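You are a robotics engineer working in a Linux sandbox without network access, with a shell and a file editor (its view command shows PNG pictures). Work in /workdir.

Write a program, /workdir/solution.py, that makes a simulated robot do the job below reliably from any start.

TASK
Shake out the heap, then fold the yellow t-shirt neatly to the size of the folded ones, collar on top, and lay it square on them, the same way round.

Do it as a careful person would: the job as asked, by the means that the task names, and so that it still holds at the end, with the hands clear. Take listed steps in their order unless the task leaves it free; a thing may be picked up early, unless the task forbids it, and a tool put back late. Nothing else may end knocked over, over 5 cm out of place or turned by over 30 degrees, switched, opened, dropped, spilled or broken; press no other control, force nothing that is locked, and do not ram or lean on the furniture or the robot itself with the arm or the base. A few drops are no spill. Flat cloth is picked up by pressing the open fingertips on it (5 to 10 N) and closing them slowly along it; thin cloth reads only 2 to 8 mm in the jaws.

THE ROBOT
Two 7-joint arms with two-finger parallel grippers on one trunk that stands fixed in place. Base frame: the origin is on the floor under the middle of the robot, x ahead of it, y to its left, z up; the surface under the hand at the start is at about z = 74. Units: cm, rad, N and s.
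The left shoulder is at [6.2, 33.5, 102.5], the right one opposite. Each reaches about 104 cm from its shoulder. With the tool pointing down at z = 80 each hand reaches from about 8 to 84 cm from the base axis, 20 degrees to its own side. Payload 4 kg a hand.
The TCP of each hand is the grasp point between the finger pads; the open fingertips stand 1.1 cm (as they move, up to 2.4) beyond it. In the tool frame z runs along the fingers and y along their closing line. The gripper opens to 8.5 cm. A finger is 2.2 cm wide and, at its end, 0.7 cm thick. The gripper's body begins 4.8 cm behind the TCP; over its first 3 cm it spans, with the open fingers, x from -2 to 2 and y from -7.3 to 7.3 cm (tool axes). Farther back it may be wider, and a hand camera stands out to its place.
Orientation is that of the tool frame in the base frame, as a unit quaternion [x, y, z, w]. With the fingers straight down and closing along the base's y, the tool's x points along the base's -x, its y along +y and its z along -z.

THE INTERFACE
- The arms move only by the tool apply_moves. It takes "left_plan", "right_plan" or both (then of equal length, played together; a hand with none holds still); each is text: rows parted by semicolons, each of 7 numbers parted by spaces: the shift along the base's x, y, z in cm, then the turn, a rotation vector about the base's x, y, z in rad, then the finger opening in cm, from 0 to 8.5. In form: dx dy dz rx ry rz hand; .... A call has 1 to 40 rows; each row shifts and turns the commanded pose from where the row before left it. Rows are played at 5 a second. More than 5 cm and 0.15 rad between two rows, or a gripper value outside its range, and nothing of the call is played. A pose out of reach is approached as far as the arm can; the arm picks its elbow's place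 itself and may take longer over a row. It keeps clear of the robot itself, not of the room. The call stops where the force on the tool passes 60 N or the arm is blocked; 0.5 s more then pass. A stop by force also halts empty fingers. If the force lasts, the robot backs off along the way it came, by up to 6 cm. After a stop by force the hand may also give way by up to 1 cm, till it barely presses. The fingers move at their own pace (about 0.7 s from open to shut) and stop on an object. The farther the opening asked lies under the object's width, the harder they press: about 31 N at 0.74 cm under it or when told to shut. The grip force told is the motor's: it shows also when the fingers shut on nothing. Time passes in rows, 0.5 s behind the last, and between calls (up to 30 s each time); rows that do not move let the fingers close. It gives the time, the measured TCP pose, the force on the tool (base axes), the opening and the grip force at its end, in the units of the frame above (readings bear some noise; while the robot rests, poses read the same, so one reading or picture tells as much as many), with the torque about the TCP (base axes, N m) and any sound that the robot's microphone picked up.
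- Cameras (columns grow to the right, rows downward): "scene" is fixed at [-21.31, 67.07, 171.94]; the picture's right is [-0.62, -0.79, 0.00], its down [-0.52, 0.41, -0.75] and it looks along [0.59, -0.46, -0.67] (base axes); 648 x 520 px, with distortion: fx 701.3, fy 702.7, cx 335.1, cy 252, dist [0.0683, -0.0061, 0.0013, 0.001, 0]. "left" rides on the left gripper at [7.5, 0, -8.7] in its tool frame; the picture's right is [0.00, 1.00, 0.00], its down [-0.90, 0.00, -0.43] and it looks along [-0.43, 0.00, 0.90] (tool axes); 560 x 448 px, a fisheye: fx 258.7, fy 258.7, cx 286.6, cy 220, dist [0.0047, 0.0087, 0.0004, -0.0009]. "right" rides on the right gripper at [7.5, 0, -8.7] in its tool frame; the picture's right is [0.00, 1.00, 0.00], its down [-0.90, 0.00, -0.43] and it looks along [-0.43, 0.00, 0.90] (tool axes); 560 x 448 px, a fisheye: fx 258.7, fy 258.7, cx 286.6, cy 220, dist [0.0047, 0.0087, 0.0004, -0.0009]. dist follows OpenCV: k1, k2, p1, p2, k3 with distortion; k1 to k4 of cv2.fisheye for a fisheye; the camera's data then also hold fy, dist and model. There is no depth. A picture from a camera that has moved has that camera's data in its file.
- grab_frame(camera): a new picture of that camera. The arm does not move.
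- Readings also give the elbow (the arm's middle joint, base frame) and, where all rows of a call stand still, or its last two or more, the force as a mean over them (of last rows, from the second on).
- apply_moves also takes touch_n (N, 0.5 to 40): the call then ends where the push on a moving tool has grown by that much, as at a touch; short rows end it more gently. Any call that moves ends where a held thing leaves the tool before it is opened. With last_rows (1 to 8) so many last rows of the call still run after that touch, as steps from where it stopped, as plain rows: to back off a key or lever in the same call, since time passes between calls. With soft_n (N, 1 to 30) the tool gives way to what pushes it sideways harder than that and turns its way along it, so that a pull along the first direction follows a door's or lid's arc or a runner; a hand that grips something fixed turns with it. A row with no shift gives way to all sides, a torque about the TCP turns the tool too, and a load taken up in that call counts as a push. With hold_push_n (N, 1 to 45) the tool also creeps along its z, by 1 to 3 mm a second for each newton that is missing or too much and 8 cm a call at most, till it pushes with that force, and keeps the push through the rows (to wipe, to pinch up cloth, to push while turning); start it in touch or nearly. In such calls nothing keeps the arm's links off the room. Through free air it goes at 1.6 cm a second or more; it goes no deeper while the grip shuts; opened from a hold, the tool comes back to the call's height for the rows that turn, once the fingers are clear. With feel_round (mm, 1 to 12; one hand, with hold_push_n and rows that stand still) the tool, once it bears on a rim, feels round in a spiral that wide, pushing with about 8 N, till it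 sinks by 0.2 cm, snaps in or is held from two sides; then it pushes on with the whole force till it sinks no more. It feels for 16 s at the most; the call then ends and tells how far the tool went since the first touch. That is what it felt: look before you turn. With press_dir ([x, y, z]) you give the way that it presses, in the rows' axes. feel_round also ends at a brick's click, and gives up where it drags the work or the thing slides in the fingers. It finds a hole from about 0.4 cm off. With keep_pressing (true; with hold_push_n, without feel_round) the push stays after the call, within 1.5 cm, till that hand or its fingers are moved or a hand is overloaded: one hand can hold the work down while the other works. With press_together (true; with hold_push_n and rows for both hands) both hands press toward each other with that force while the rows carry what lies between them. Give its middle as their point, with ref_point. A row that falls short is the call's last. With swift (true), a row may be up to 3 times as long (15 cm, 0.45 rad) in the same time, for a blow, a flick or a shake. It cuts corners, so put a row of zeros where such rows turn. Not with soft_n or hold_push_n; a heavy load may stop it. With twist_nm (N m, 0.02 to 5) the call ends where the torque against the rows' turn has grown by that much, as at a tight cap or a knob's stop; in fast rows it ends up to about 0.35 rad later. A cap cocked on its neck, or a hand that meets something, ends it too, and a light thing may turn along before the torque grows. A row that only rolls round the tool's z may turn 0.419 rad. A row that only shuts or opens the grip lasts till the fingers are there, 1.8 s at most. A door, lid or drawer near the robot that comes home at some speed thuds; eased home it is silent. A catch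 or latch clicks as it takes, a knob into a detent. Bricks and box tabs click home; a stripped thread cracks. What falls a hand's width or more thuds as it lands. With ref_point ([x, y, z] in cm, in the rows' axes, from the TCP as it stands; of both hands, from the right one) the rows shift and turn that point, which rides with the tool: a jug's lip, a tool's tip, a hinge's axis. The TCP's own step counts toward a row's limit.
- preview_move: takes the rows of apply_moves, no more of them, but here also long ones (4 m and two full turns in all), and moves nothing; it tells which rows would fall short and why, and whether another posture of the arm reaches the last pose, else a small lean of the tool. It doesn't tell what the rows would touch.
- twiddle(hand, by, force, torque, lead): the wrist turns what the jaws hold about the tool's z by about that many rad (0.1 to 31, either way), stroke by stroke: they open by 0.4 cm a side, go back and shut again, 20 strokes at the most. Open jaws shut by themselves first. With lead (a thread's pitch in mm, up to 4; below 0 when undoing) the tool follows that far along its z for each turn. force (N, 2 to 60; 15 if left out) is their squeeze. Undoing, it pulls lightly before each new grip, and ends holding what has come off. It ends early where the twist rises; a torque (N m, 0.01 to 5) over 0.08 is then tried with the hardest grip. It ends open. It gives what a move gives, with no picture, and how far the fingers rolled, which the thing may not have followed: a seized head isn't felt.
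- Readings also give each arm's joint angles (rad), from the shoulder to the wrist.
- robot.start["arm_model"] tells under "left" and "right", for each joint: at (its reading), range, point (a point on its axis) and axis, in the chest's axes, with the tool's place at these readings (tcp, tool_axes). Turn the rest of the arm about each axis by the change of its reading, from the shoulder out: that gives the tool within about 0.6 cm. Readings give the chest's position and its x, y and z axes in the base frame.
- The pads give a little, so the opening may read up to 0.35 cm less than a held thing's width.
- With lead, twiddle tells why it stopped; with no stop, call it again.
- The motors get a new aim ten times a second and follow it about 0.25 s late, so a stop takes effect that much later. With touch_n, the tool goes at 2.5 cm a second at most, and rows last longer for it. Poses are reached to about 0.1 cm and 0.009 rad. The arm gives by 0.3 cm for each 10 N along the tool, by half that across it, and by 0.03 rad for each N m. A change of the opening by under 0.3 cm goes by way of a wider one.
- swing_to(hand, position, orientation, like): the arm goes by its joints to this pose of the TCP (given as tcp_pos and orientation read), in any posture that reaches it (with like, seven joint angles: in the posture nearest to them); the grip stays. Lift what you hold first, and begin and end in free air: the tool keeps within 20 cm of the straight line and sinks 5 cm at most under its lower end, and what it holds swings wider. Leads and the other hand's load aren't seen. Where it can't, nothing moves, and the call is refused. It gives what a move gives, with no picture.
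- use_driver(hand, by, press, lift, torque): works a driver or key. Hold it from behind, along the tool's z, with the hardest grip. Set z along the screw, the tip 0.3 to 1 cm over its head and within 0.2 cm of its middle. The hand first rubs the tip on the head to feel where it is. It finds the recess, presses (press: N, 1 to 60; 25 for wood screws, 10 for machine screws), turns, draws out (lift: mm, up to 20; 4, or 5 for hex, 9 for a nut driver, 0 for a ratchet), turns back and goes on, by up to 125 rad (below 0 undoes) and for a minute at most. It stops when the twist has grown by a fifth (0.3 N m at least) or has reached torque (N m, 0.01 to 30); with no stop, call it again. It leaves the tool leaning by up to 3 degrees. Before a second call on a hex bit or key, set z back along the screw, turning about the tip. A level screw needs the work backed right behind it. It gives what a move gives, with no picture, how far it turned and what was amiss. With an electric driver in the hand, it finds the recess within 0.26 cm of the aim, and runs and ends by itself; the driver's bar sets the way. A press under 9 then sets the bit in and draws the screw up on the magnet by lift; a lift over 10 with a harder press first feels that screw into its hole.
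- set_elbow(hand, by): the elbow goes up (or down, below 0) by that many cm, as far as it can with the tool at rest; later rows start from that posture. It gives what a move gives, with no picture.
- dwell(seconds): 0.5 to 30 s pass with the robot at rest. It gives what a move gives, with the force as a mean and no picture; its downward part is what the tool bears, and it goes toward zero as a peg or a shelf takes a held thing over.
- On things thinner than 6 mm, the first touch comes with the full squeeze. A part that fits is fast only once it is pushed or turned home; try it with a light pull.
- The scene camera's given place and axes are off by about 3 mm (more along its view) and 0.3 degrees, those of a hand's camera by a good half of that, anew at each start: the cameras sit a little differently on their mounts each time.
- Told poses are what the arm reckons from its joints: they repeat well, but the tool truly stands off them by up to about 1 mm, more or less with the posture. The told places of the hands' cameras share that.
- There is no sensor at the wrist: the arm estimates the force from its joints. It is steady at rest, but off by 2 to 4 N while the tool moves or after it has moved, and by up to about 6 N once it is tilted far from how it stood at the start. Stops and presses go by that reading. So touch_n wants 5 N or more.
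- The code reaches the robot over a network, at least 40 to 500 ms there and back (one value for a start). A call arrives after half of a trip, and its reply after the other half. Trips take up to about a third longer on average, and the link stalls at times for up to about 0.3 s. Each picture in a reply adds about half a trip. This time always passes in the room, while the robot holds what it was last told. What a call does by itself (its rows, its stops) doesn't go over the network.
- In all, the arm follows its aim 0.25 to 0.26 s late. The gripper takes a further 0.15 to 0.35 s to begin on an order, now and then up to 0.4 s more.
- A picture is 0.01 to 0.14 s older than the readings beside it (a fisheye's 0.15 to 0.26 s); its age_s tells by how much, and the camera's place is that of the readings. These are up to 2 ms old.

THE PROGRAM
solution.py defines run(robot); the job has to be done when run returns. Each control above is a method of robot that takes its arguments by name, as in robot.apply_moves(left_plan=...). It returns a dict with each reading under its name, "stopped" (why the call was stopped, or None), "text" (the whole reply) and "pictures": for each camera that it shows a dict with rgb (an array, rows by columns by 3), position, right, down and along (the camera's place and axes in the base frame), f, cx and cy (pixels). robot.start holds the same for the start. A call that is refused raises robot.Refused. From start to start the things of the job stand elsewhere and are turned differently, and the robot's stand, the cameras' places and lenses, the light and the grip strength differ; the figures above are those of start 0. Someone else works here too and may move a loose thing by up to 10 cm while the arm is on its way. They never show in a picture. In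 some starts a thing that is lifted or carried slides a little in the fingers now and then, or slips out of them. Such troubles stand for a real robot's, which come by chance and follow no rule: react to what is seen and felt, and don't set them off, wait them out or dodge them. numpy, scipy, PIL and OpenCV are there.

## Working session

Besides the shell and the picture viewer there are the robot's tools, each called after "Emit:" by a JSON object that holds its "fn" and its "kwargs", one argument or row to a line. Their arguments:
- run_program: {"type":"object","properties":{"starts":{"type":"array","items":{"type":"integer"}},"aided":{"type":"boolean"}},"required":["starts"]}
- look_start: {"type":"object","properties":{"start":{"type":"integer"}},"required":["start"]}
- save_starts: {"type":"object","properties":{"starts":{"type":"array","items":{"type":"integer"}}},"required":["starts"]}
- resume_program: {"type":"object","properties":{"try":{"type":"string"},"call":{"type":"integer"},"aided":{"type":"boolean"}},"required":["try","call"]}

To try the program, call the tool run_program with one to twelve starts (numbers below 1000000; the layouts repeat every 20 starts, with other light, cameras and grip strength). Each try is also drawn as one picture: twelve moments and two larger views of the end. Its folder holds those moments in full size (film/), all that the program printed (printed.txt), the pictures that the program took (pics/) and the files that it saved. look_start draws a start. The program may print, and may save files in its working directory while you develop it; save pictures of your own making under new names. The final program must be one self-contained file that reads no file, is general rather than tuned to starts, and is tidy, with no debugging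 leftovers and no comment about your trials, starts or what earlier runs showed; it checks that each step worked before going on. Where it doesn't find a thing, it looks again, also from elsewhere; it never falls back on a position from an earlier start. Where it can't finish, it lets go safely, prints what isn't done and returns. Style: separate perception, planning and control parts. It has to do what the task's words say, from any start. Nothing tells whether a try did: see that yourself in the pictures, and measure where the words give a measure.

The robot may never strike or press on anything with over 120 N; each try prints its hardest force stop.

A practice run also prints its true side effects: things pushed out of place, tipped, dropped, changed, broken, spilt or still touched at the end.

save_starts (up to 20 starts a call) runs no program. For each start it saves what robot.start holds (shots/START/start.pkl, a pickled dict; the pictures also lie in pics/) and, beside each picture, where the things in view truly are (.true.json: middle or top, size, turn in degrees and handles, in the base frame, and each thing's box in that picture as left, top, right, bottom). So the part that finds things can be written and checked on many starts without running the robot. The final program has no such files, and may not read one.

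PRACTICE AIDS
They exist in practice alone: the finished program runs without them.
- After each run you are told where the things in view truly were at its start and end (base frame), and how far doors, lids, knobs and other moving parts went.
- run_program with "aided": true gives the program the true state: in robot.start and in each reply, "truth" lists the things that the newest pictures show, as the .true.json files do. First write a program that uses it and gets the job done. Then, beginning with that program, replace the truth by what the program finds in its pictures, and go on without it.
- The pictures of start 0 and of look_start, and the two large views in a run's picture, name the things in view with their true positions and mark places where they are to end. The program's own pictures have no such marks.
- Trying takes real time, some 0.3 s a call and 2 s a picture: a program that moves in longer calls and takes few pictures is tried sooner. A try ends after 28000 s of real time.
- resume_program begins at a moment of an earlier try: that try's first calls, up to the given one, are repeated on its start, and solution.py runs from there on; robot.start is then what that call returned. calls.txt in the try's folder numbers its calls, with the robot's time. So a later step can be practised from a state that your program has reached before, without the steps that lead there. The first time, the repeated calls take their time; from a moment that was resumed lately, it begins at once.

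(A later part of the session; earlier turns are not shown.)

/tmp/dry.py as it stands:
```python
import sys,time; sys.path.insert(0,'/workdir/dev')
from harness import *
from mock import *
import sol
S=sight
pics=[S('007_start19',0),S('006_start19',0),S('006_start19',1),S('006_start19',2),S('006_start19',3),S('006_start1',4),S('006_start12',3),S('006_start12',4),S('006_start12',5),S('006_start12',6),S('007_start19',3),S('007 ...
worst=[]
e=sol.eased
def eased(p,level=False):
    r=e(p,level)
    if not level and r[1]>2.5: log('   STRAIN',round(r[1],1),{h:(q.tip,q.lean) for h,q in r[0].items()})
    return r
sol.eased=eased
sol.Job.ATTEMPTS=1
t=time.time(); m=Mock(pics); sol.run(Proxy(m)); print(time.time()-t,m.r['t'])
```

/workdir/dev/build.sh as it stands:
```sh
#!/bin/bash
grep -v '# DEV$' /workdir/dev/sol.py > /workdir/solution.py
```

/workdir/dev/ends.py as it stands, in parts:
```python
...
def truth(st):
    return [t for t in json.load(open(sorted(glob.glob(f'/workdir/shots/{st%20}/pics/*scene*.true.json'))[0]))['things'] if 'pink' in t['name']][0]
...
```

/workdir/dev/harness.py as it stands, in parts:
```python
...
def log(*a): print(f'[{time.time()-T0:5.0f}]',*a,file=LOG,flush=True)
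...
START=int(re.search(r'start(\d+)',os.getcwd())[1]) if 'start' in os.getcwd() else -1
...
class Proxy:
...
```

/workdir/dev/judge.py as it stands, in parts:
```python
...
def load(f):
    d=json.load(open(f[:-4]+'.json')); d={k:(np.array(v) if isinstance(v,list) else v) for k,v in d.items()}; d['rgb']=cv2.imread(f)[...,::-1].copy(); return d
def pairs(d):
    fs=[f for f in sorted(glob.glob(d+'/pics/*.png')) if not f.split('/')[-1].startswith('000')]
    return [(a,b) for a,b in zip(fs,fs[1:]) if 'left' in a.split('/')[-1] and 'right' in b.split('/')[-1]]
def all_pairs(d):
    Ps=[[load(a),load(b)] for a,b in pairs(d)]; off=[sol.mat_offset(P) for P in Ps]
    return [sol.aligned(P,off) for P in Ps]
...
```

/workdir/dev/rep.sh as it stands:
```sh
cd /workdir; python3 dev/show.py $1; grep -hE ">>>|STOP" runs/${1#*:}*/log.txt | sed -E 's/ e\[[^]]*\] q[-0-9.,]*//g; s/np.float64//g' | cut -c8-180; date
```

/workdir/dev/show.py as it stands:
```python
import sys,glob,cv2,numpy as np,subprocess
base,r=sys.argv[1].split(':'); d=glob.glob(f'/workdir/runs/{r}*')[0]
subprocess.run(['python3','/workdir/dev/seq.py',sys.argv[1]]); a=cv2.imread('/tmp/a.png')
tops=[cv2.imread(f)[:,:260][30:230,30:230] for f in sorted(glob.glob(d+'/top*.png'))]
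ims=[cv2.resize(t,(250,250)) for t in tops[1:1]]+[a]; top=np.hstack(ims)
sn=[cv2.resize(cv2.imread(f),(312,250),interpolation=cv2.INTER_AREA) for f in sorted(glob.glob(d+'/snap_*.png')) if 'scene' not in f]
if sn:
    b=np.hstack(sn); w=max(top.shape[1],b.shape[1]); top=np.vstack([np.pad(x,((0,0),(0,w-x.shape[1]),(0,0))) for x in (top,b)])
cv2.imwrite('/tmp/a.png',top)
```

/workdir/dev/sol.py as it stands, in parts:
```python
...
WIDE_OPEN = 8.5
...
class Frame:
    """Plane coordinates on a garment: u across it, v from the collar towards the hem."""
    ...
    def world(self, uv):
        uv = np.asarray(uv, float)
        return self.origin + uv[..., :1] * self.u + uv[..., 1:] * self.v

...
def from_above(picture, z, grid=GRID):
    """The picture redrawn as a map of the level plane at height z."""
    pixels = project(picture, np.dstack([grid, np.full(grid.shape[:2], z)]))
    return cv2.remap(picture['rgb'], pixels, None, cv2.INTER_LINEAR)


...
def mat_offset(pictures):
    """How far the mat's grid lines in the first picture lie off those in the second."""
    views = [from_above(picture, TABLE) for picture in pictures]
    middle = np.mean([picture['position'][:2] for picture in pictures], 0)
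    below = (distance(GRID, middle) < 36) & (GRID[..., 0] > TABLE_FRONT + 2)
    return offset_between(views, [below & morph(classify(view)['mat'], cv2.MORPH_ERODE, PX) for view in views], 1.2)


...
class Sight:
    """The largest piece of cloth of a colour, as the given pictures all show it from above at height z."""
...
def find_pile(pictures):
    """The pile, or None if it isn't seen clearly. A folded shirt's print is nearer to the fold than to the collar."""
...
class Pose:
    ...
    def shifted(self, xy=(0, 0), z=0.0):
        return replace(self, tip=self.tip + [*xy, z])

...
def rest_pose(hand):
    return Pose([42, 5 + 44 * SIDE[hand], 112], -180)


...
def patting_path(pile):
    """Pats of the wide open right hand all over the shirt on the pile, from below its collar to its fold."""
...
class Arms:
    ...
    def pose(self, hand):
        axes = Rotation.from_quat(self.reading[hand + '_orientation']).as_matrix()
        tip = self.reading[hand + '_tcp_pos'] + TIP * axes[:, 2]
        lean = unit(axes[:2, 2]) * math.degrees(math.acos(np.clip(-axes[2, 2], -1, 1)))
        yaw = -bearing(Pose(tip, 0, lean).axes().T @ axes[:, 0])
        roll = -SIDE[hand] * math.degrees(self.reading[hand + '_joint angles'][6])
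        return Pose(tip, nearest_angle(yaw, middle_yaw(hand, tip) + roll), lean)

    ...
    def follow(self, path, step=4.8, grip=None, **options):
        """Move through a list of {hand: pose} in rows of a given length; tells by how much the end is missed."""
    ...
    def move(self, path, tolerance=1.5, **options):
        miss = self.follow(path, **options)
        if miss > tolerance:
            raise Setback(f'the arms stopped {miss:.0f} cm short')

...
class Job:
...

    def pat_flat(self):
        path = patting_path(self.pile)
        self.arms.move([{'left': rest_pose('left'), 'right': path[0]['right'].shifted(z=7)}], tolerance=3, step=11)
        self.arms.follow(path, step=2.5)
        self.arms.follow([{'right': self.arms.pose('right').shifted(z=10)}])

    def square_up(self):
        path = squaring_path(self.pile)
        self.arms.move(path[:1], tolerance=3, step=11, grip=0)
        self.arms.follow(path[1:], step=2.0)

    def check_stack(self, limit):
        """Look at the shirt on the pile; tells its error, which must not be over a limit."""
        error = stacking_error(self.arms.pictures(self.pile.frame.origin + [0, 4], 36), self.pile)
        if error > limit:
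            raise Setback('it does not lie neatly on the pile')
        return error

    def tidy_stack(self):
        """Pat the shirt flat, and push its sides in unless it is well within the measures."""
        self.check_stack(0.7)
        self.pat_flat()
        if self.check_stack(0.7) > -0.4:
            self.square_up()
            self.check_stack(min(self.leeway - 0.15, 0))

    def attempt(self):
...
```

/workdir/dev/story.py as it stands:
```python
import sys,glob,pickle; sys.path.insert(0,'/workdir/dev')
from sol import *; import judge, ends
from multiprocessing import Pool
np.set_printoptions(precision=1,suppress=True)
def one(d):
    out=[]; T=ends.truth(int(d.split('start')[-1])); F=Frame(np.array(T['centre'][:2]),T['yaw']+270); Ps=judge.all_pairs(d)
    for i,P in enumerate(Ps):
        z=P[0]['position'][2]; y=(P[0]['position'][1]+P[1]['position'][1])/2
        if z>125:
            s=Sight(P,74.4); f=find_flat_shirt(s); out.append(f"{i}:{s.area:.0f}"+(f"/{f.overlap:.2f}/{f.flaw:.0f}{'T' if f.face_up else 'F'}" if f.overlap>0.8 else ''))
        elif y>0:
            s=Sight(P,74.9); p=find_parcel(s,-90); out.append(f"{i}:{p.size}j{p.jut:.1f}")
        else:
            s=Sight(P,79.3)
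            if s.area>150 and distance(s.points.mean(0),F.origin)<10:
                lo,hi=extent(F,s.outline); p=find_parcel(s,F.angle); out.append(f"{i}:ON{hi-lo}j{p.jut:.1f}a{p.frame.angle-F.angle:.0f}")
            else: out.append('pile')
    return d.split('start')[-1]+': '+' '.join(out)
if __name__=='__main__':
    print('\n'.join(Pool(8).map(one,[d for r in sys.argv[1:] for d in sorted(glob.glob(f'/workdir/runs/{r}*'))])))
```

Emit:
{"fn": "run_program", "kwargs": {
  "starts": [419,420,421,423,424,426,428,429,433,436,445,450]
}}

```text
start 419: the program ran to its end; ended at 220 s after 112 calls; force stops 0; side effects: none; picture: runs/056_start419/film.png
truly, at the start (base frame, cm): yellow t-shirt middle [44.8, 12.4, 77.4], its own corners (two of the hem, then the upper outer ends) [[35.2, 9.3, 74.3], [44.4, 8.9, 74.1], [51.7, 5.2, 74.4], [41.4, 21.9, 74.1]], the middle of its top edge [54.3, 16.4, 75.1], 23% lying open; folded pink t-shirt middle [45.8, -28.0, 77.0], turned -75.0 degrees; folded blue t-shirt middle [46.2, -27.0, 75.0], turned -78.0 degrees
truly, at the end (base frame, cm): yellow t-shirt middle [44.4, -27.5, 79.2], its own corners (two of the hem, then the upper outer ends) [[51.5, -21.5, 78.8], [55.3, -30.3, 79.1], [46.7, -26.0, 78.6], [44.7, -24.6, 79.5]], the middle of its top edge [54.0, -25.3, 78.3], 27% lying open; folded pink t-shirt middle [45.8, -28.0, 77.0], turned -75.0 degrees; folded blue t-shirt middle [46.2, -27.0, 75.0], turned -78.0 degrees
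The shirt lies folded on the pile.

start 420: the program ran to its end; ended at 437 s after 209 calls; force stops 0; side effects: none; picture: runs/056_start420/film.png
truly, at the start (base frame, cm): yellow t-shirt middle [45.2, 14.6, 77.4], its own corners (two of the hem, then the upper outer ends) [[54.8, 17.7, 74.3], [45.6, 18.1, 74.1], [38.3, 21.8, 74.4], [48.6, 5.1, 74.1]], the middle of its top edge [35.7, 10.6, 75.1], 23% lying open; folded pink t-shirt middle [41.0, -26.6, 77.0], turned -110.0 degrees; folded blue t-shirt middle [41.3, -26.3, 75.0], turned -113.0 degrees
truly, at the end (base frame, cm): yellow t-shirt middle [39.9, -26.7, 79.2], its own corners (two of the hem, then the upper outer ends) [[51.3, -26.8, 79.5], [46.8, -33.9, 78.8], [39.9, -32.8, 79.2], [42.7, -27.8, 78.8]], the middle of its top edge [49.3, -28.5, 79.4], 27% lying open; folded pink t-shirt middle [41.0, -26.6, 77.0], turned -110.0 degrees; folded blue t-shirt middle [41.3, -26.3, 75.0], turned -113.0 degrees
The shirt lies folded on the pile.

start 421: the program ran to its end; ended at 325 s after 166 calls; force stops 0; side effects: none; picture: runs/056_start421/film.png
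truly, at the start (base frame, cm): yellow t-shirt middle [45.8, 12.2, 77.1], its own corners (two of the hem, then the upper outer ends) [[39.9, 12.0, 74.2], [40.7, 16.9, 74.1], [44.8, 21.8, 74.1], [48.3, 9.9, 74.1]], the middle of its top edge [44.0, 16.3, 77.6], 20% lying open; folded pink t-shirt middle [42.8, -23.5, 77.0], turned -115.0 degrees; folded blue t-shirt middle [43.0, -23.3, 75.0], turned -118.0 degrees
truly, at the end (base frame, cm): yellow t-shirt middle [43.1, -24.0, 79.3], its own corners (two of the hem, then the upper outer ends) [[54.6, -21.6, 79.3], [48.9, -32.3, 78.7], [47.6, -25.1, 78.8], [48.3, -20.5, 79.0]], the middle of its top edge [51.2, -29.4, 78.4], 28% lying open; folded pink t-shirt middle [42.8, -23.5, 77.0], turned -115.0 degrees; folded blue t-shirt middle [43.0, -23.3, 75.0], turned -118.0 degrees
The shirt lies folded on the pile.

start 423: the program ran to its end; ended at 284 s after 136 calls; force stops 0; side effects: none; picture: runs/056_start423/film.png
truly, at the start (base frame, cm): yellow t-shirt middle [45.1, 14.6, 77.4], its own corners (two of the hem, then the upper outer ends) [[54.8, 17.8, 74.3], [45.6, 18.1, 74.1], [38.3, 21.8, 74.4], [48.6, 5.1, 74.1]], the middle of its top edge [35.7, 10.6, 75.1], 23% lying open; folded pink t-shirt middle [43.3, -26.1, 77.0], turned -69.0 degrees; folded blue t-shirt middle [43.6, -25.0, 75.0], turned -71.0 degrees
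truly, at the end (base frame, cm): yellow t-shirt middle [42.7, -25.4, 79.2], its own corners (two of the hem, then the upper outer ends) [[47.9, -16.5, 78.7], [53.8, -27.1, 78.7], [47.7, -22.4, 78.9], [42.1, -22.1, 79.9]], the middle of its top edge [52.2, -22.4, 78.2], 29% lying open; folded pink t-shirt middle [43.3, -26.1, 77.0], turned -69.0 degrees; folded blue t-shirt middle [43.6, -25.0, 75.0], turned -71.0 degrees
The shirt lies folded on the pile.

start 424: the program ran to its end; ended at 190 s after 97 calls; force stops 0; side effects: none; picture: runs/056_start424/film.png
truly, at the start (base frame, cm): yellow t-shirt middle [44.2, 14.8, 77.1], its own corners (two of the hem, then the upper outer ends) [[50.1, 15.0, 74.2], [49.3, 10.1, 74.1], [45.1, 5.3, 74.1], [41.7, 17.1, 74.1]], the middle of its top edge [46.0, 10.8, 77.6], 20% lying open; folded pink t-shirt middle [45.8, -22.8, 77.0], turned -81.0 degrees; folded blue t-shirt middle [46.3, -21.8, 75.0], turned -84.0 degrees
truly, at the end (base frame, cm): yellow t-shirt middle [45.1, -22.6, 79.3], its own corners (two of the hem, then the upper outer ends) [[52.6, -17.5, 79.0], [54.5, -26.2, 78.6], [46.6, -24.7, 78.9], [44.8, -22.2, 78.6]], the middle of its top edge [55.6, -22.0, 78.2], 28% lying open; folded pink t-shirt middle [45.8, -22.8, 77.0], turned -81.0 degrees; folded blue t-shirt middle [46.3, -21.8, 75.0], turned -84.0 degrees
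The shirt lies folded on the pile.

start 426: the program ran to its end; ended at 275 s after 135 calls; force stops 0; side effects: none; picture: runs/056_start426/film.png
truly, at the start (base frame, cm): yellow t-shirt middle [44.8, 12.4, 77.4], its own corners (two of the hem, then the upper outer ends) [[35.2, 9.3, 74.3], [44.4, 8.9, 74.1], [51.7, 5.2, 74.4], [41.4, 22.0, 74.1]], the middle of its top edge [54.3, 16.5, 75.1], 23% lying open; folded pink t-shirt middle [41.5, -28.7, 77.0], turned -116.0 degrees; folded blue t-shirt middle [41.7, -28.5, 75.0], turned -118.0 degrees
truly, at the end (base frame, cm): yellow t-shirt middle [40.6, -28.2, 79.2], its own corners (two of the hem, then the upper outer ends) [[49.9, -28.6, 79.1], [46.6, -38.0, 78.8], [45.2, -29.8, 78.7], [43.2, -23.7, 79.5]], the middle of its top edge [49.3, -32.6, 78.3], 29% lying open; folded pink t-shirt middle [41.5, -28.7, 77.0], turned -116.0 degrees; folded blue t-shirt middle [41.7, -28.5, 75.0], turned -118.0 degrees
The shirt lies folded on the pile.

start 428: the program ran to its end; ended at 271 s after 136 calls; force stops 0; side effects: none; picture: runs/056_start428/film.png
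truly, at the start (base frame, cm): yellow t-shirt middle [45.8, 12.2, 77.1], its own corners (two of the hem, then the upper outer ends) [[39.9, 12.0, 74.2], [40.7, 16.9, 74.1], [44.9, 21.7, 74.1], [48.3, 9.9, 74.1]], the middle of its top edge [44.0, 16.2, 77.6], 20% lying open; folded pink t-shirt middle [44.9, -29.0, 77.0], turned -93.0 degrees; folded blue t-shirt middle [45.4, -28.5, 75.0], turned -95.0 degrees
truly, at the end (base frame, cm): yellow t-shirt middle [44.3, -29.2, 79.2], its own corners (two of the hem, then the upper outer ends) [[53.7, -25.3, 78.9], [53.0, -36.0, 78.6], [43.7, -29.9, 78.9], [49.3, -24.9, 79.1]], the middle of its top edge [54.7, -28.5, 78.6], 29% lying open; folded pink t-shirt middle [44.9, -29.0, 77.0], turned -93.0 degrees; folded blue t-shirt middle [45.4, -28.5, 75.0], turned -95.0 degrees
The shirt lies folded on the pile.

start 429: the program ran to its end; ended at 212 s after 100 calls; force stops 0; side effects: none; picture: runs/056_start429/film.png
truly, at the start (base frame, cm): yellow t-shirt middle [44.2, 14.8, 77.1], its own corners (two of the hem, then the upper outer ends) [[50.1, 15.0, 74.2], [49.3, 10.1, 74.1], [45.1, 5.3, 74.1], [41.7, 17.1, 74.1]], the middle of its top edge [45.9, 10.8, 77.6], 20% lying open; folded pink t-shirt middle [46.0, -23.8, 77.0], turned -102.0 degrees; folded blue t-shirt middle [46.5, -23.5, 75.0], turned -104.0 degrees
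truly, at the end (base frame, cm): yellow t-shirt middle [45.2, -23.5, 79.2], its own corners (two of the hem, then the upper outer ends) [[55.2, -20.6, 79.0], [52.8, -33.5, 79.4], [46.8, -24.5, 78.8], [46.6, -18.4, 79.0]], the middle of its top edge [54.4, -25.6, 78.8], 29% lying open; folded pink t-shirt middle [46.0, -23.8, 77.0], turned -102.0 degrees; folded blue t-shirt middle [46.5, -23.5, 75.0], turned -104.0 degrees
The shirt lies folded on the pile.

start 433: the program ran to its end; ended at 241 s after 123 calls; force stops 0; side effects: none; picture: runs/056_start433/film.png
truly, at the start (base frame, cm): yellow t-shirt middle [45.8, 12.2, 77.1], its own corners (two of the hem, then the upper outer ends) [[39.9, 12.0, 74.2], [40.7, 16.9, 74.1], [44.9, 21.7, 74.1], [48.3, 9.9, 74.1]], the middle of its top edge [44.0, 16.2, 77.6], 20% lying open; folded pink t-shirt middle [39.6, -24.8, 77.0], turned -106.0 degrees; folded blue t-shirt middle [40.0, -24.5, 75.0], turned -108.0 degrees
truly, at the end (base frame, cm): yellow t-shirt middle [38.2, -23.5, 79.2], its own corners (two of the hem, then the upper outer ends) [[49.0, -21.8, 78.8], [46.5, -32.5, 79.5], [35.2, -28.1, 79.3], [41.0, -22.5, 80.1]], the middle of its top edge [47.5, -25.7, 78.9], 27% lying open; folded pink t-shirt middle [39.6, -24.8, 77.0], turned -106.0 degrees; folded blue t-shirt middle [40.0, -24.5, 75.0], turned -108.0 degrees
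The shirt lies folded on the pile.

start 436: the program ran to its end; ended at 465 s after 205 calls; force stops 0; side effects: none; picture: runs/056_start436/film.png
truly, at the start (base frame, cm): yellow t-shirt middle [44.2, 14.8, 77.1], its own corners (two of the hem, then the upper outer ends) [[50.1, 15.0, 74.2], [49.3, 10.1, 74.1], [45.1, 5.3, 74.1], [41.7, 17.1, 74.1]], the middle of its top edge [45.9, 10.8, 77.6], 20% lying open; folded pink t-shirt middle [45.0, -28.8, 77.0], turned -107.0 degrees; folded blue t-shirt middle [45.3, -28.5, 75.0], turned -109.0 degrees
truly, at the end (base frame, cm): yellow t-shirt middle [44.0, -28.2, 79.2], its own corners (two of the hem, then the upper outer ends) [[53.7, -26.1, 79.0], [51.9, -36.3, 78.3], [48.6, -28.8, 78.8], [48.1, -23.3, 79.3]], the middle of its top edge [53.8, -31.1, 78.3], 29% lying open; folded pink t-shirt middle [45.0, -28.8, 77.0], turned -107.0 degrees; folded blue t-shirt middle [45.3, -28.5, 75.0], turned -109.0 degrees
The shirt lies folded on the pile.

start 445: the program ran to its end; ended at 257 s after 135 calls; force stops 0; side effects: none; picture: runs/056_start445/film.png
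truly, at the start (base frame, cm): yellow t-shirt middle [45.2, 14.6, 77.4], its own corners (two of the hem, then the upper outer ends) [[54.8, 17.7, 74.3], [45.6, 18.1, 74.1], [38.3, 21.8, 74.4], [48.6, 5.1, 74.1]], the middle of its top edge [35.7, 10.6, 75.1], 23% lying open; folded pink t-shirt middle [45.2, -25.6, 77.0], turned -113.0 degrees; folded blue t-shirt middle [45.5, -25.4, 75.0], turned -116.0 degrees
truly, at the end (base frame, cm): yellow t-shirt middle [44.6, -25.4, 79.2], its own corners (two of the hem, then the upper outer ends) [[54.3, -24.8, 79.1], [51.1, -34.9, 78.9], [50.8, -26.5, 78.6], [44.9, -21.8, 79.3]], the middle of its top edge [53.5, -28.9, 78.6], 28% lying open; folded pink t-shirt middle [45.2, -25.6, 77.0], turned -113.0 degrees; folded blue t-shirt middle [45.5, -25.4, 75.0], turned -116.0 degrees
The shirt lies folded on the pile.

start 450: the program ran to its end; ended at 535 s after 224 calls; force stops 0; side effects: none; picture: runs/056_start450/film.png
truly, at the start (base frame, cm): yellow t-shirt middle [45.1, 14.6, 77.4], its own corners (two of the hem, then the upper outer ends) [[54.8, 17.8, 74.3], [45.6, 18.1, 74.1], [38.3, 21.8, 74.4], [48.6, 5.1, 74.1]], the middle of its top edge [35.7, 10.6, 75.1], 23% lying open; folded pink t-shirt middle [43.9, -23.6, 77.0], turned -53.0 degrees; folded blue t-shirt middle [43.8, -23.3, 75.0], turned -55.0 degrees
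truly, at the end (base frame, cm): yellow t-shirt middle [43.6, -23.7, 79.3], its own corners (two of the hem, then the upper outer ends) [[46.4, -13.5, 79.7], [54.5, -21.9, 79.0], [47.7, -20.6, 78.6], [42.3, -16.4, 79.6]], the middle of its top edge [52.0, -18.6, 78.2], 28% lying open; folded pink t-shirt middle [43.9, -23.6, 77.0], turned -53.0 degrees; folded blue t-shirt middle [43.8, -23.3, 75.0], turned -55.0 degrees
The shirt lies folded on the pile.
```

```bash
cd /workdir; cp solution.py dev/final_056.py; python3 dev/story.py 056 | sed -E 's/ [0-9]+:[0-9]+( |$)/ /g; s/ [0-9]+:[0-9]+( |$)/ /g; s/ [0-9]+:[0-9]+\/[^ ]*//g'; python3 dev/judge.py 056
```

```text
419: pile 4:836 6:[15.8 38.6]j0.3 7:[16.  19.8]j0.3 pile 9:ON[16.9 20.6]j0.7a2 10:ON[17.  20.9]j0.6a2
420: pile 4:761 8:616 13:[16.3 39.1]j0.8 14:[16.6 20.3]j0.4 pile 16:ON[17.7 19.9]j1.2a-1 17:ON[17.7 20.3]j0.8a-1
421: pile 4:805 10:[15.7 37.1]j0.7 11:[15.8 19.1]j0.4 pile 13:ON[19.4 19.9]j1.4a-1 14:ON[19.6 20.1]j1.4a2 15:ON[17.9 19.9]j0.7a-2
423: pile 4:862 8:[16.4 38.8]j0.8 9:[17.3 19.8]j0.5 pile 11:ON[18.7 20.6]j0.9a4 12:ON[18.6 21. ]j0.7a4
424: pile 5:[15.7 38.6]j0.3 6:[15.8 18.9]j0.3 pile 8:ON[17.6 20.8]j1.2a-3 9:ON[17.5 21.2]j1.0a-2
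426: pile 8:[15.8 38.4]j1.0 9:[16.6 19. ]j0.2 pile 11:ON[18.2 20.2]j0.9a-1 12:ON[18.4 20.8]j0.8a2
428: pile 4:820 8:[16.5 38. ]j0.4 9:[17.  18.8]j0.4 pile 11:ON[18.4 20.7]j1.2a0 12:ON[18.3 20.9]j1.1a-0
429: pile 5:[16.7 39. ]j0.3 6:[16.9 19.7]j0.3 pile 8:ON[19.7 20. ]j1.3a3 9:ON[19.8 20.3]j1.3a3 10:ON[18.  20.5]j0.3a2
433: pile 4:772 7:[15.7 38.5]j0.5 8:[16.7 19.6]j0.4 pile 10:ON[17.6 19.8]j0.8a2 11:ON[17.9 20.1]j0.9a2
436: pile 4:853 8:866 13:[16.6 38.8]j0.2 14:[16.8 19.6]j0.2 pile 16:ON[18.7 20.6]j0.9a1 17:ON[18.8 21. ]j0.9a2
445: pile 4:863 8:[16.3 38.5]j0.4 9:[16.8 19.5]j0.5 pile 11:ON[18.5 20.4]j1.1a4 12:ON[18.6 20.7]j1.1a4
450: pile 4:471 8:519 14:[15.8 38.6]j0.4 15:[16.3 19.4]j0.3 pile 17:ON[19.2 20.4]j1.5a-4 18:ON[19.4 20.6]j1.6a-2 19:ON[17.9 20.6]j0.7a0
419 looks 11 ext [17.  20.9] box [16.2 20.4] edge_off 1.6 jut 0.6 ang 2 top [80.  80.6 81.3]
420 looks 18 ext [17.7 20.3] box [16.7 20. ] edge_off 0.5 jut 0.8 ang -1 top [80.  80.4 81.1]
421 looks 16 ext [17.9 19.9] box [16.6 19.6] edge_off 1.1 jut 0.7 ang -2 top [79.6 80.2 81.1]
423 looks 13 ext [18.6 21. ] box [17.5 20.5] edge_off 1.1 jut 0.7 ang 4 top [80.  80.7 81.2]
424 looks 10 ext [17.5 21.2] box [16.2 20.8] edge_off 1.1 jut 1.0 ang -2 top [80.1 80.8 81.2]
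426 looks 13 ext [18.4 20.8] box [17.  20.4] edge_off 0.5 jut 0.8 ang 2 top [79.8 80.5 80.8]
428 looks 13 ext [18.3 20.9] box [16.9 20.8] edge_off 1.1 jut 1.1 ang -0 top [79.9 80.4 81.3]
429 looks 11 ext [18.  20.5] box [17.5 20. ] edge_off 0.5 jut 0.3 ang 2 top [79.6 80.2 80.8]
433 looks 12 ext [17.9 20.1] box [16.4 19.8] edge_off 1.3 jut 0.9 ang 2 top [80.  80.7 81.1]
436 looks 18 ext [18.8 21. ] box [17.3 20.6] edge_off 0.9 jut 0.9 ang 2 top [79.3 80.2 80.8]
445 looks 13 ext [18.6 20.7] box [17.3 20.1] edge_off 0.6 jut 1.1 ang 4 top [79.9 80.8 81.4]
450 looks 20 ext [17.9 20.6] box [17.  20.4] edge_off 0.8 jut 0.7 ang 0 top [79.5 80.7 81.3]
```

View /tmp/a.png

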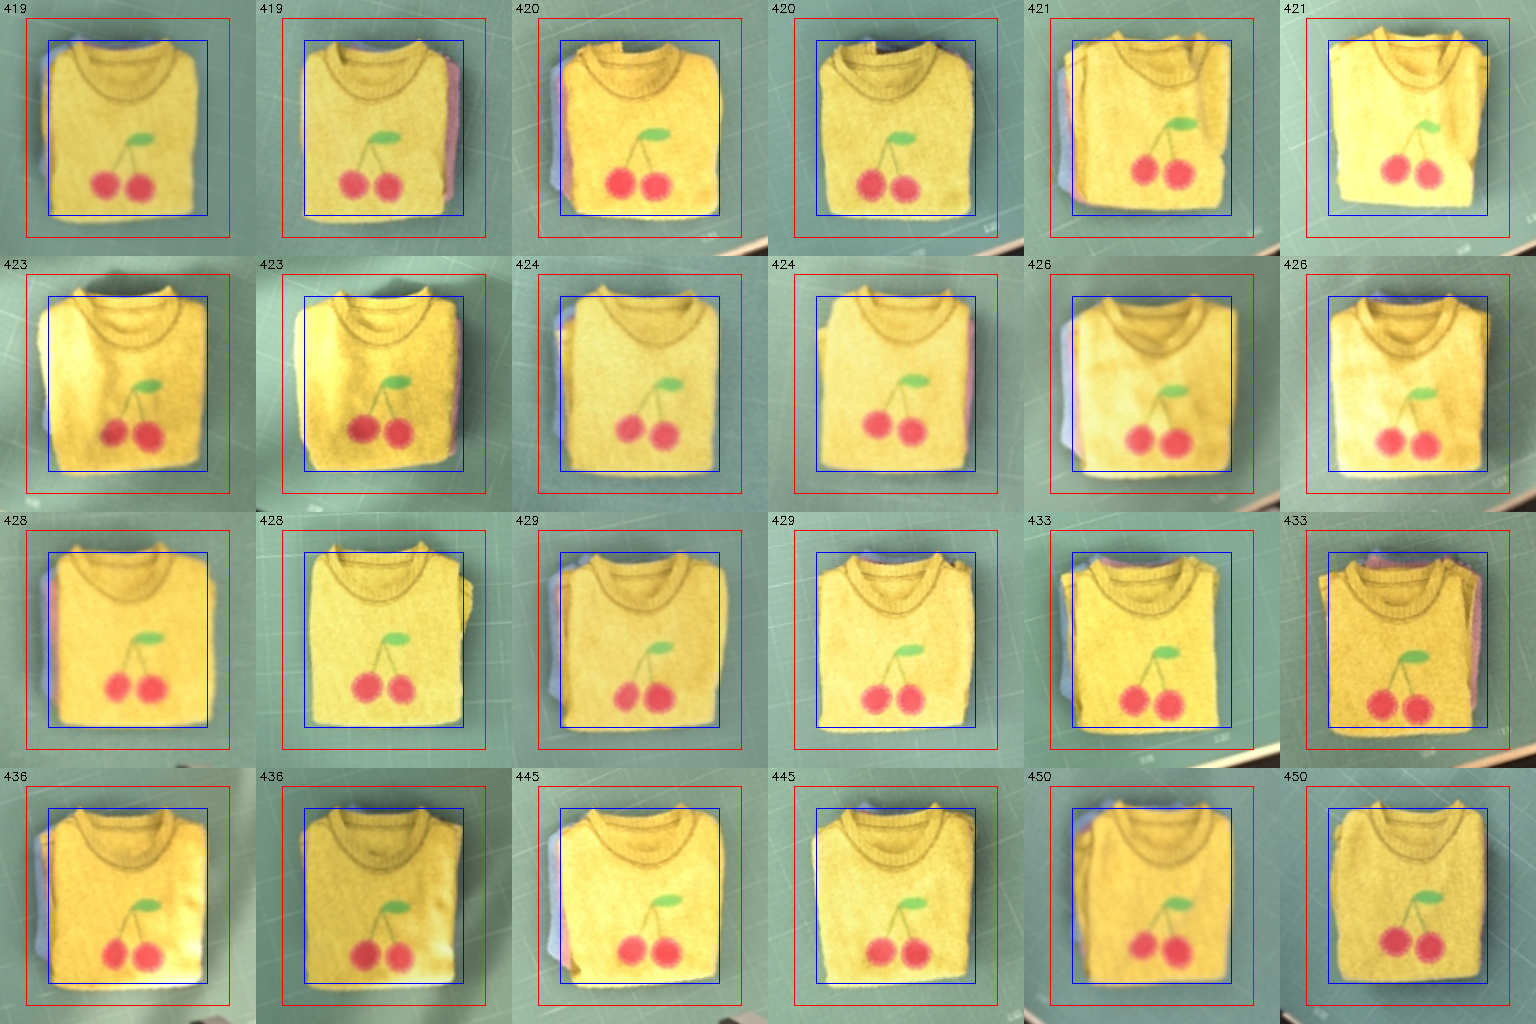

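```bash
cd /workdir; cat > /tmp/v.py <<'EOF'
import sys; sys.path.insert(0,'/workdir/dev')
from sol import *; import judge, ends
T=ends.truth(421); F=Frame(np.array(T['centre'][:2]),T['yaw']+270); Ps=judge.all_pairs('/workdir/runs/056_start421')
n=280;k=n/26; uv=(np.mgrid[:n,:n][::-1].transpose(1,2,0)-n/2)/k
ims=[from_above(Ps[i][1],80,F.world(uv)) for i in (13,14,15)]
for i,z in ((10,74.9),(9,74.4)):
    s=Sight(Ps[i],z); G=Frame(s.points.mean(0),-90); ims.insert(0,from_above(Ps[i][0],z,G.world(uv*1.7)))
cv2.imwrite('/tmp/a.png',np.hstack(ims)[...,::-1])
EOF
python3 /tmp/v.py
```

```text
(no output)
```

View /tmp/a.png

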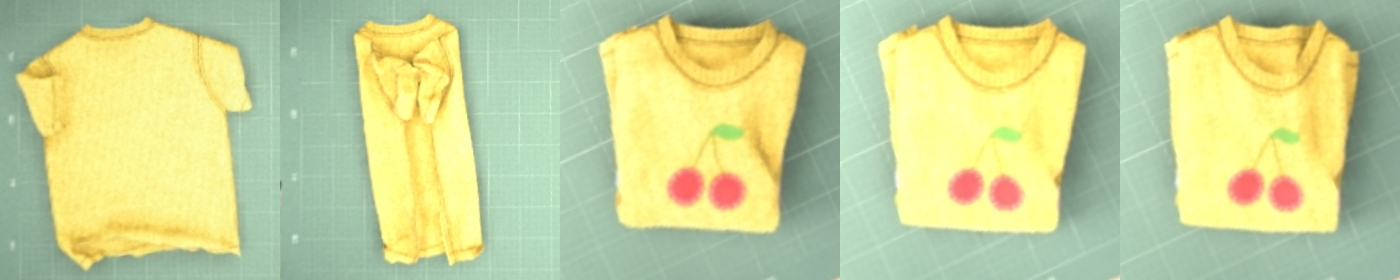

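```bash
cd /workdir; tail -6 runs/056_start421/calls.txt; python3 - <<'EOF'
p='dev/sol.py'; s=open(p).read()
old=s[s.index('    def pat_flat(self):'):s.index('    def square_up(self):')]
new='''    def pat_flat(self):
        path = patting_path(self.pile)
        ready = {'left': rest_pose('left'), 'right': path[0]['right'].shifted(z=7)}
        self.arms.move([ready], tolerance=3, step=11, grip=WIDE_OPEN)
        self.arms.follow(path, step=2.5)
        self.arms.follow([{'right': self.arms.pose('right').shifted(z=10)}])

'''
s=s.replace(old,new)
s=s.replace('''            self.square_up()
            self.check_stack(min(''','''            self.square_up()
            self.pat_flat()
            self.check_stack(min(''')
open(p,'w').write(s)
EOF
cat > solution.py <<'EOF'
import sys; sys.path.insert(0,'/workdir/dev')
from harness import *
import judge
from sol import *
def run(robot):
    job=sol.Job(Proxy(robot)); d=f'/workdir/runs/056_start{START}'
    Ps=judge.all_pairs(d); job.pile=find_pile(Ps[-4])
    job.arms.camera_offsets=[mat_offset([judge.load(a),judge.load(b)]) for a,b in judge.pairs(d)[-5:]]
    job.pat_flat(); log('>>>',job.check_stack(9))
EOF
```

```text
161 313.4 s apply_moves
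162 322.7 s apply_moves
163 323.5 s apply_moves
164 324.9 s apply_moves
165 325.1 s grab_frame
166 325.4 s grab_frame
```

Emit:
{"fn": "resume_program", "kwargs": {
  "try": "056_start421",
  "call": 163
}}

```text
start 421: the program ran to its end; ended at 351 s after 7 calls; force stops 0; side effects: none; picture: runs/057_start421/film.png
truly, at the start (base frame, cm): yellow t-shirt middle [45.8, 12.2, 77.1], its own corners (two of the hem, then the upper outer ends) [[39.9, 12.0, 74.2], [40.7, 16.9, 74.1], [44.8, 21.8, 74.1], [48.3, 9.9, 74.1]], the middle of its top edge [44.0, 16.3, 77.6], 20% lying open; folded pink t-shirt middle [42.8, -23.5, 77.0], turned -115.0 degrees; folded blue t-shirt middle [43.0, -23.3, 75.0], turned -118.0 degrees
truly, at the end (base frame, cm): yellow t-shirt middle [43.0, -24.1, 79.2], its own corners (two of the hem, then the upper outer ends) [[54.6, -21.4, 79.2], [48.9, -32.5, 78.6], [47.6, -25.1, 78.8], [48.4, -20.6, 79.0]], the middle of its top edge [51.1, -29.2, 78.1], 29% lying open; folded pink t-shirt middle [42.8, -23.5, 77.0], turned -115.0 degrees; folded blue t-shirt middle [43.0, -23.3, 75.0], turned -118.0 degrees
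```

```bash
cd /workdir; cp dev/final_056.py solution.py; bash dev/rep.sh 056:057; cut -c8-200 runs/057*/log.txt | head -3; python3 dev/judge.py 057; python3 dev/seq.py 056:057; python3 -c "
import cv2; a=cv2.imread('/tmp/a.png'); cv2.imwrite('/tmp/a.png',cv2.resize(a,None,fx=1.6,fy=1.6,interpolation=cv2.INTER_CUBIC))"
```

```text
 >>> error 1.32 0.94 0
 >>> -0.5639398795878101
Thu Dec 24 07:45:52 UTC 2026
 sight 0
 #1 t=329.0 pat_flat l:[ 42.1  49.  112. ] y-180 ln[0 0] F[1 0 0] o8.48 g0 e[ 12  39 144] q-0.7,0.2,-0.4,0.3 r:[ 48.  -23.3  89.1] y-205 ln[0 0] F[ 2 -4  1] o8.48 g0 e[ 24 -34 140] q-0.0,0.5,-0
 #2 t=338.4 pat_flat r:[ 40.9 -24.7  81.9] y-205 ln[0 0] F[ 1 -2  0] o8.48 g0 e[ 24 -34 140] q-0.0,0.5,-0.3,-0.9 
421 looks 1 ext [18.8 20.1] box [17. 20.] edge_off 1.3 jut 1.0 ang -2 top [80.2 81.1 81.8]
```

View /tmp/a.png

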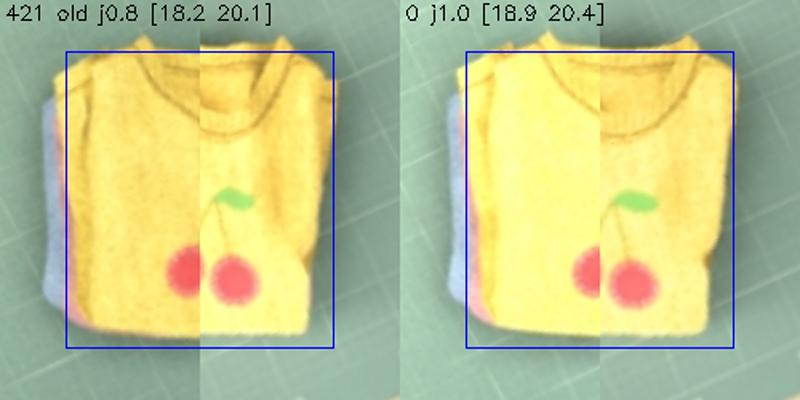

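```bash
cd /workdir; bash dev/build.sh; awk 'length>120' solution.py; grep -n "note\|DEV\|open(" solution.py; diff dev/final_056.py solution.py; cd /tmp/dry_start1 && python3 /tmp/dry.py 2>&1 | tail -2; cd /workdir; cp solution.py dev/final_058.py
```

```text
1087c1087,1088
<         self.arms.move([{'left': rest_pose('left'), 'right': path[0]['right'].shifted(z=7)}], tolerance=3, step=11)
---
>         ready = {'left': rest_pose('left'), 'right': path[0]['right'].shifted(z=7)}
>         self.arms.move([ready], tolerance=3, step=11, grip=WIDE_OPEN)
1108a1110
>             self.pat_flat()
The shirt is not folded and stacked: a fold came out untidy.
7.296147584915161 231.8000000000001
```

Emit:
{"fn": "run_program", "kwargs": {
  "starts": [432,435,437,438,440,441,442,447,449,451,454,470]
}}

```text
start 432: the program ran to its end; ended at 573 s after 265 calls; force stops 0; side effects: none; picture: runs/058_start432/film.png
truly, at the start (base frame, cm): yellow t-shirt middle [44.8, 12.4, 77.4], its own corners (two of the hem, then the upper outer ends) [[35.2, 9.3, 74.3], [44.4, 8.9, 74.1], [51.7, 5.2, 74.4], [41.4, 22.0, 74.1]], the middle of its top edge [54.3, 16.5, 75.1], 23% lying open; folded pink t-shirt middle [44.1, -29.1, 77.0], turned -105.0 degrees; folded blue t-shirt middle [44.5, -28.7, 75.0], turned -108.0 degrees
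truly, at the end (base frame, cm): yellow t-shirt middle [42.4, -28.4, 79.2], its own corners (two of the hem, then the upper outer ends) [[53.4, -27.3, 79.1], [49.7, -38.1, 79.5], [40.3, -32.1, 79.0], [44.4, -23.7, 79.0]], the middle of its top edge [51.6, -30.8, 79.1], 28% lying open; folded pink t-shirt middle [44.1, -29.1, 77.0], turned -105.0 degrees; folded blue t-shirt middle [44.5, -28.7, 75.0], turned -108.0 degrees
The shirt lies folded on the pile.

start 435: the program ran to its end; ended at 258 s after 123 calls; force stops 0; side effects: none; picture: runs/058_start435/film.png
truly, at the start (base frame, cm): yellow t-shirt middle [45.8, 12.2, 77.1], its own corners (two of the hem, then the upper outer ends) [[39.9, 12.0, 74.2], [40.7, 16.9, 74.1], [44.9, 21.7, 74.1], [48.3, 9.9, 74.1]], the middle of its top edge [44.0, 16.2, 77.6], 20% lying open; folded pink t-shirt middle [40.5, -24.7, 77.0], turned -120.0 degrees; folded blue t-shirt middle [40.7, -24.3, 75.0], turned -123.0 degrees
truly, at the end (base frame, cm): yellow t-shirt middle [39.4, -23.4, 79.2], its own corners (two of the hem, then the upper outer ends) [[49.5, -23.5, 78.7], [46.3, -32.2, 78.6], [39.4, -23.5, 78.6], [43.4, -21.3, 79.0]], the middle of its top edge [48.1, -27.7, 78.4], 28% lying open; folded pink t-shirt middle [40.5, -24.7, 77.0], turned -120.0 degrees; folded blue t-shirt middle [40.7, -24.3, 75.0], turned -123.0 degrees
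The shirt lies folded on the pile.

start 437: the program ran to its end; ended at 378 s after 178 calls; force stops 0; side effects: none; picture: runs/058_start437/film.png
truly, at the start (base frame, cm): yellow t-shirt middle [45.2, 14.6, 77.4], its own corners (two of the hem, then the upper outer ends) [[54.8, 17.7, 74.3], [45.6, 18.1, 74.1], [38.3, 21.8, 74.4], [48.6, 5.1, 74.1]], the middle of its top edge [35.7, 10.6, 75.1], 23% lying open; folded pink t-shirt middle [46.2, -21.9, 77.0], turned -63.0 degrees; folded blue t-shirt middle [46.3, -21.1, 75.0], turned -65.0 degrees
truly, at the end (base frame, cm): yellow t-shirt middle [46.5, -21.8, 79.2], its own corners (two of the hem, then the upper outer ends) [[51.4, -11.8, 78.7], [57.8, -24.5, 78.4], [48.3, -20.6, 79.4], [46.4, -14.6, 79.4]], the middle of its top edge [55.8, -17.8, 77.7], 30% lying open; folded pink t-shirt middle [46.2, -21.9, 77.0], turned -63.0 degrees; folded blue t-shirt middle [46.3, -21.1, 75.0], turned -65.0 degrees
The shirt lies folded on the pile.

start 438: the program ran to its end; ended at 193 s after 99 calls; force stops 0; side effects: none; picture: runs/058_start438/film.png
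truly, at the start (base frame, cm): yellow t-shirt middle [44.2, 14.8, 77.1], its own corners (two of the hem, then the upper outer ends) [[50.1, 15.0, 74.2], [49.3, 10.1, 74.1], [45.1, 5.3, 74.1], [41.7, 17.1, 74.1]], the middle of its top edge [45.9, 10.8, 77.6], 20% lying open; folded pink t-shirt middle [46.2, -22.0, 77.0], turned -71.0 degrees; folded blue t-shirt middle [46.4, -21.0, 75.0], turned -73.0 degrees
truly, at the end (base frame, cm): yellow t-shirt middle [45.2, -21.6, 79.3], its own corners (two of the hem, then the upper outer ends) [[51.8, -15.2, 78.5], [54.0, -21.9, 79.1], [48.3, -24.6, 79.3], [45.2, -20.3, 79.5]], the middle of its top edge [55.1, -17.9, 78.2], 29% lying open; folded pink t-shirt middle [46.2, -22.0, 77.0], turned -71.0 degrees; folded blue t-shirt middle [46.4, -21.0, 75.0], turned -73.0 degrees
The shirt lies folded on the pile.

start 440: the program ran to its end; ended at 305 s after 152 calls; force stops 0; side effects: none; picture: runs/058_start440/film.png
truly, at the start (base frame, cm): yellow t-shirt middle [45.2, 14.6, 77.4], its own corners (two of the hem, then the upper outer ends) [[54.8, 17.7, 74.3], [45.6, 18.1, 74.1], [38.3, 21.8, 74.4], [48.6, 5.1, 74.1]], the middle of its top edge [35.7, 10.6, 75.1], 23% lying open; folded pink t-shirt middle [41.0, -26.6, 77.0], turned -110.0 degrees; folded blue t-shirt middle [41.3, -26.3, 75.0], turned -113.0 degrees
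truly, at the end (base frame, cm): yellow t-shirt middle [40.4, -26.6, 79.2], its own corners (two of the hem, then the upper outer ends) [[50.5, -25.9, 79.2], [47.8, -36.3, 79.1], [45.3, -30.7, 78.7], [43.7, -22.9, 79.0]], the middle of its top edge [49.5, -30.0, 78.8], 28% lying open; folded pink t-shirt middle [41.0, -26.6, 77.0], turned -110.0 degrees; folded blue t-shirt middle [41.3, -26.3, 75.0], turned -113.0 degrees
The shirt lies folded on the pile.

start 441: the program ran to its end; ended at 463 s after 192 calls; force stops 0; side effects: none; picture: runs/058_start441/film.png
truly, at the start (base frame, cm): yellow t-shirt middle [45.8, 12.2, 77.1], its own corners (two of the hem, then the upper outer ends) [[39.9, 12.0, 74.2], [40.7, 16.9, 74.1], [44.9, 21.7, 74.1], [48.3, 9.9, 74.1]], the middle of its top edge [44.0, 16.2, 77.6], 20% lying open; folded pink t-shirt middle [42.8, -23.5, 77.0], turned -115.0 degrees; folded blue t-shirt middle [43.0, -23.3, 75.0], turned -118.0 degrees
truly, at the end (base frame, cm): yellow t-shirt middle [42.3, -24.1, 79.2], its own corners (two of the hem, then the upper outer ends) [[52.8, -22.5, 78.8], [46.7, -33.8, 79.8], [44.3, -30.2, 79.4], [47.2, -20.9, 79.0]], the middle of its top edge [50.4, -29.4, 78.4], 28% lying open; folded pink t-shirt middle [42.7, -23.5, 77.0], turned -115.0 degrees; folded blue t-shirt middle [43.0, -23.3, 75.0], turned -118.0 degrees
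The shirt lies folded on the pile.

start 442: the program ran to its end; ended at 261 s after 135 calls; force stops 0; side effects: none; picture: runs/058_start442/film.png
truly, at the start (base frame, cm): yellow t-shirt middle [45.2, 14.6, 77.4], its own corners (two of the hem, then the upper outer ends) [[54.8, 17.7, 74.3], [45.6, 18.1, 74.1], [38.3, 21.8, 74.4], [48.6, 5.1, 74.1]], the middle of its top edge [35.7, 10.6, 75.1], 23% lying open; folded pink t-shirt middle [45.8, -26.7, 77.0], turned -59.0 degrees; folded blue t-shirt middle [45.8, -26.0, 75.0], turned -62.0 degrees
truly, at the end (base frame, cm): yellow t-shirt middle [45.0, -26.8, 79.2], its own corners (two of the hem, then the upper outer ends) [[48.6, -15.5, 78.3], [54.5, -25.1, 78.4], [48.9, -31.2, 78.9], [47.4, -25.7, 79.3]], the middle of its top edge [53.6, -21.6, 78.2], 30% lying open; folded pink t-shirt middle [45.8, -26.7, 77.0], turned -59.0 degrees; folded blue t-shirt middle [45.8, -26.0, 75.0], turned -62.0 degrees
The shirt lies folded on the pile.

start 447: the program ran to its end; ended at 615 s after 267 calls; force stops 0; side effects: none; picture: runs/058_start447/film.png
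truly, at the start (base frame, cm): yellow t-shirt middle [44.2, 14.8, 77.1], its own corners (two of the hem, then the upper outer ends) [[50.1, 15.0, 74.2], [49.3, 10.1, 74.1], [45.1, 5.3, 74.1], [41.7, 17.1, 74.1]], the middle of its top edge [46.0, 10.8, 77.6], 20% lying open; folded pink t-shirt middle [43.3, -29.5, 77.0], turned -69.0 degrees; folded blue t-shirt middle [43.6, -28.4, 75.0], turned -72.0 degrees
truly, at the end (base frame, cm): yellow t-shirt middle [42.8, -29.9, 79.2], its own corners (two of the hem, then the upper outer ends) [[49.6, -22.4, 79.0], [52.2, -31.5, 79.0], [49.5, -27.8, 79.3], [41.8, -25.9, 79.1]], the middle of its top edge [52.0, -25.5, 78.4], 29% lying open; folded pink t-shirt middle [43.3, -29.5, 77.0], turned -69.0 degrees; folded blue t-shirt middle [43.6, -28.4, 75.0], turned -72.0 degrees
The shirt lies folded on the pile.

start 449: the program ran to its end; ended at 243 s after 111 calls; force stops 0; side effects: none; picture: runs/058_start449/film.png
truly, at the start (base frame, cm): yellow t-shirt middle [44.2, 14.8, 77.1], its own corners (two of the hem, then the upper outer ends) [[50.1, 15.0, 74.2], [49.3, 10.1, 74.1], [45.1, 5.3, 74.1], [41.7, 17.1, 74.1]], the middle of its top edge [45.9, 10.8, 77.6], 20% lying open; folded pink t-shirt middle [46.0, -23.8, 77.0], turned -102.0 degrees; folded blue t-shirt middle [46.5, -23.5, 75.0], turned -104.0 degrees
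truly, at the end (base frame, cm): yellow t-shirt middle [46.6, -25.1, 79.2], its own corners (two of the hem, then the upper outer ends) [[56.4, -20.7, 78.8], [53.0, -32.2, 78.5], [50.6, -31.7, 79.2], [52.4, -22.2, 79.0]], the middle of its top edge [55.7, -28.0, 77.4], 29% lying open; folded pink t-shirt middle [46.0, -23.8, 77.0], turned -102.0 degrees; folded blue t-shirt middle [46.5, -23.5, 75.0], turned -104.0 degrees
The shirt lies folded on the pile.

start 451: the program ran to its end; ended at 265 s after 109 calls; force stops 0; side effects: none; picture: runs/058_start451/film.png
truly, at the start (base frame, cm): yellow t-shirt middle [44.2, 14.8, 77.1], its own corners (two of the hem, then the upper outer ends) [[50.1, 15.0, 74.2], [49.3, 10.1, 74.1], [45.1, 5.3, 74.1], [41.7, 17.1, 74.1]], the middle of its top edge [45.9, 10.8, 77.6], 20% lying open; folded pink t-shirt middle [44.4, -25.9, 77.0], turned -72.0 degrees; folded blue t-shirt middle [44.7, -24.9, 75.0], turned -74.0 degrees
truly, at the end (base frame, cm): yellow t-shirt middle [43.5, -26.3, 79.2], its own corners (two of the hem, then the upper outer ends) [[49.7, -15.9, 79.2], [52.0, -26.0, 78.6], [46.3, -30.1, 79.0], [46.7, -28.1, 80.1]], the middle of its top edge [53.5, -23.3, 78.4], 28% lying open; folded pink t-shirt middle [44.4, -25.9, 77.0], turned -72.0 degrees; folded blue t-shirt middle [44.7, -24.9, 75.0], turned -74.0 degrees
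The shirt lies folded on the pile.

start 454: the program ran to its end; ended at 265 s after 141 calls; force stops 0; side effects: none; picture: runs/058_start454/film.png
truly, at the start (base frame, cm): yellow t-shirt middle [45.1, 14.6, 77.4], its own corners (two of the hem, then the upper outer ends) [[54.8, 17.8, 74.3], [45.6, 18.1, 74.1], [38.3, 21.8, 74.4], [48.6, 5.1, 74.1]], the middle of its top edge [35.7, 10.6, 75.1], 23% lying open; folded pink t-shirt middle [46.4, -27.8, 77.0], turned -67.0 degrees
truly, at the end (base frame, cm): yellow t-shirt middle [46.2, -27.6, 79.2], its own corners (two of the hem, then the upper outer ends) [[52.9, -20.4, 78.7], [56.1, -27.5, 78.7], [52.2, -28.4, 80.0], [45.0, -23.1, 79.3]], the middle of its top edge [55.4, -24.8, 78.2], 27% lying open; folded pink t-shirt middle [46.4, -27.8, 77.0], turned -67.0 degrees; folded blue t-shirt middle [46.6, -26.7, 75.0], turned -70.0 degrees
The shirt lies folded on the pile.

start 470: the program ran to its end; ended at 256 s after 137 calls; force stops 0; side effects: none; picture: runs/058_start470/film.png
truly, at the start (base frame, cm): yellow t-shirt middle [45.1, 14.6, 77.4], its own corners (two of the hem, then the upper outer ends) [[54.8, 17.8, 74.3], [45.6, 18.1, 74.1], [38.3, 21.8, 74.4], [48.6, 5.1, 74.1]], the middle of its top edge [35.7, 10.6, 75.1], 23% lying open; folded pink t-shirt middle [43.9, -23.6, 77.0], turned -53.0 degrees; folded blue t-shirt middle [43.8, -23.3, 75.0], turned -55.0 degrees
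truly, at the end (base frame, cm): yellow t-shirt middle [43.1, -23.6, 79.3], its own corners (two of the hem, then the upper outer ends) [[46.4, -14.0, 79.5], [53.8, -22.1, 78.2], [47.8, -20.5, 79.2], [41.2, -19.0, 79.5]], the middle of its top edge [51.1, -18.3, 78.3], 28% lying open; folded pink t-shirt middle [43.9, -23.6, 77.0], turned -53.0 degrees; folded blue t-shirt middle [43.8, -23.3, 75.0], turned -55.0 degrees
The shirt lies folded on the pile.
```

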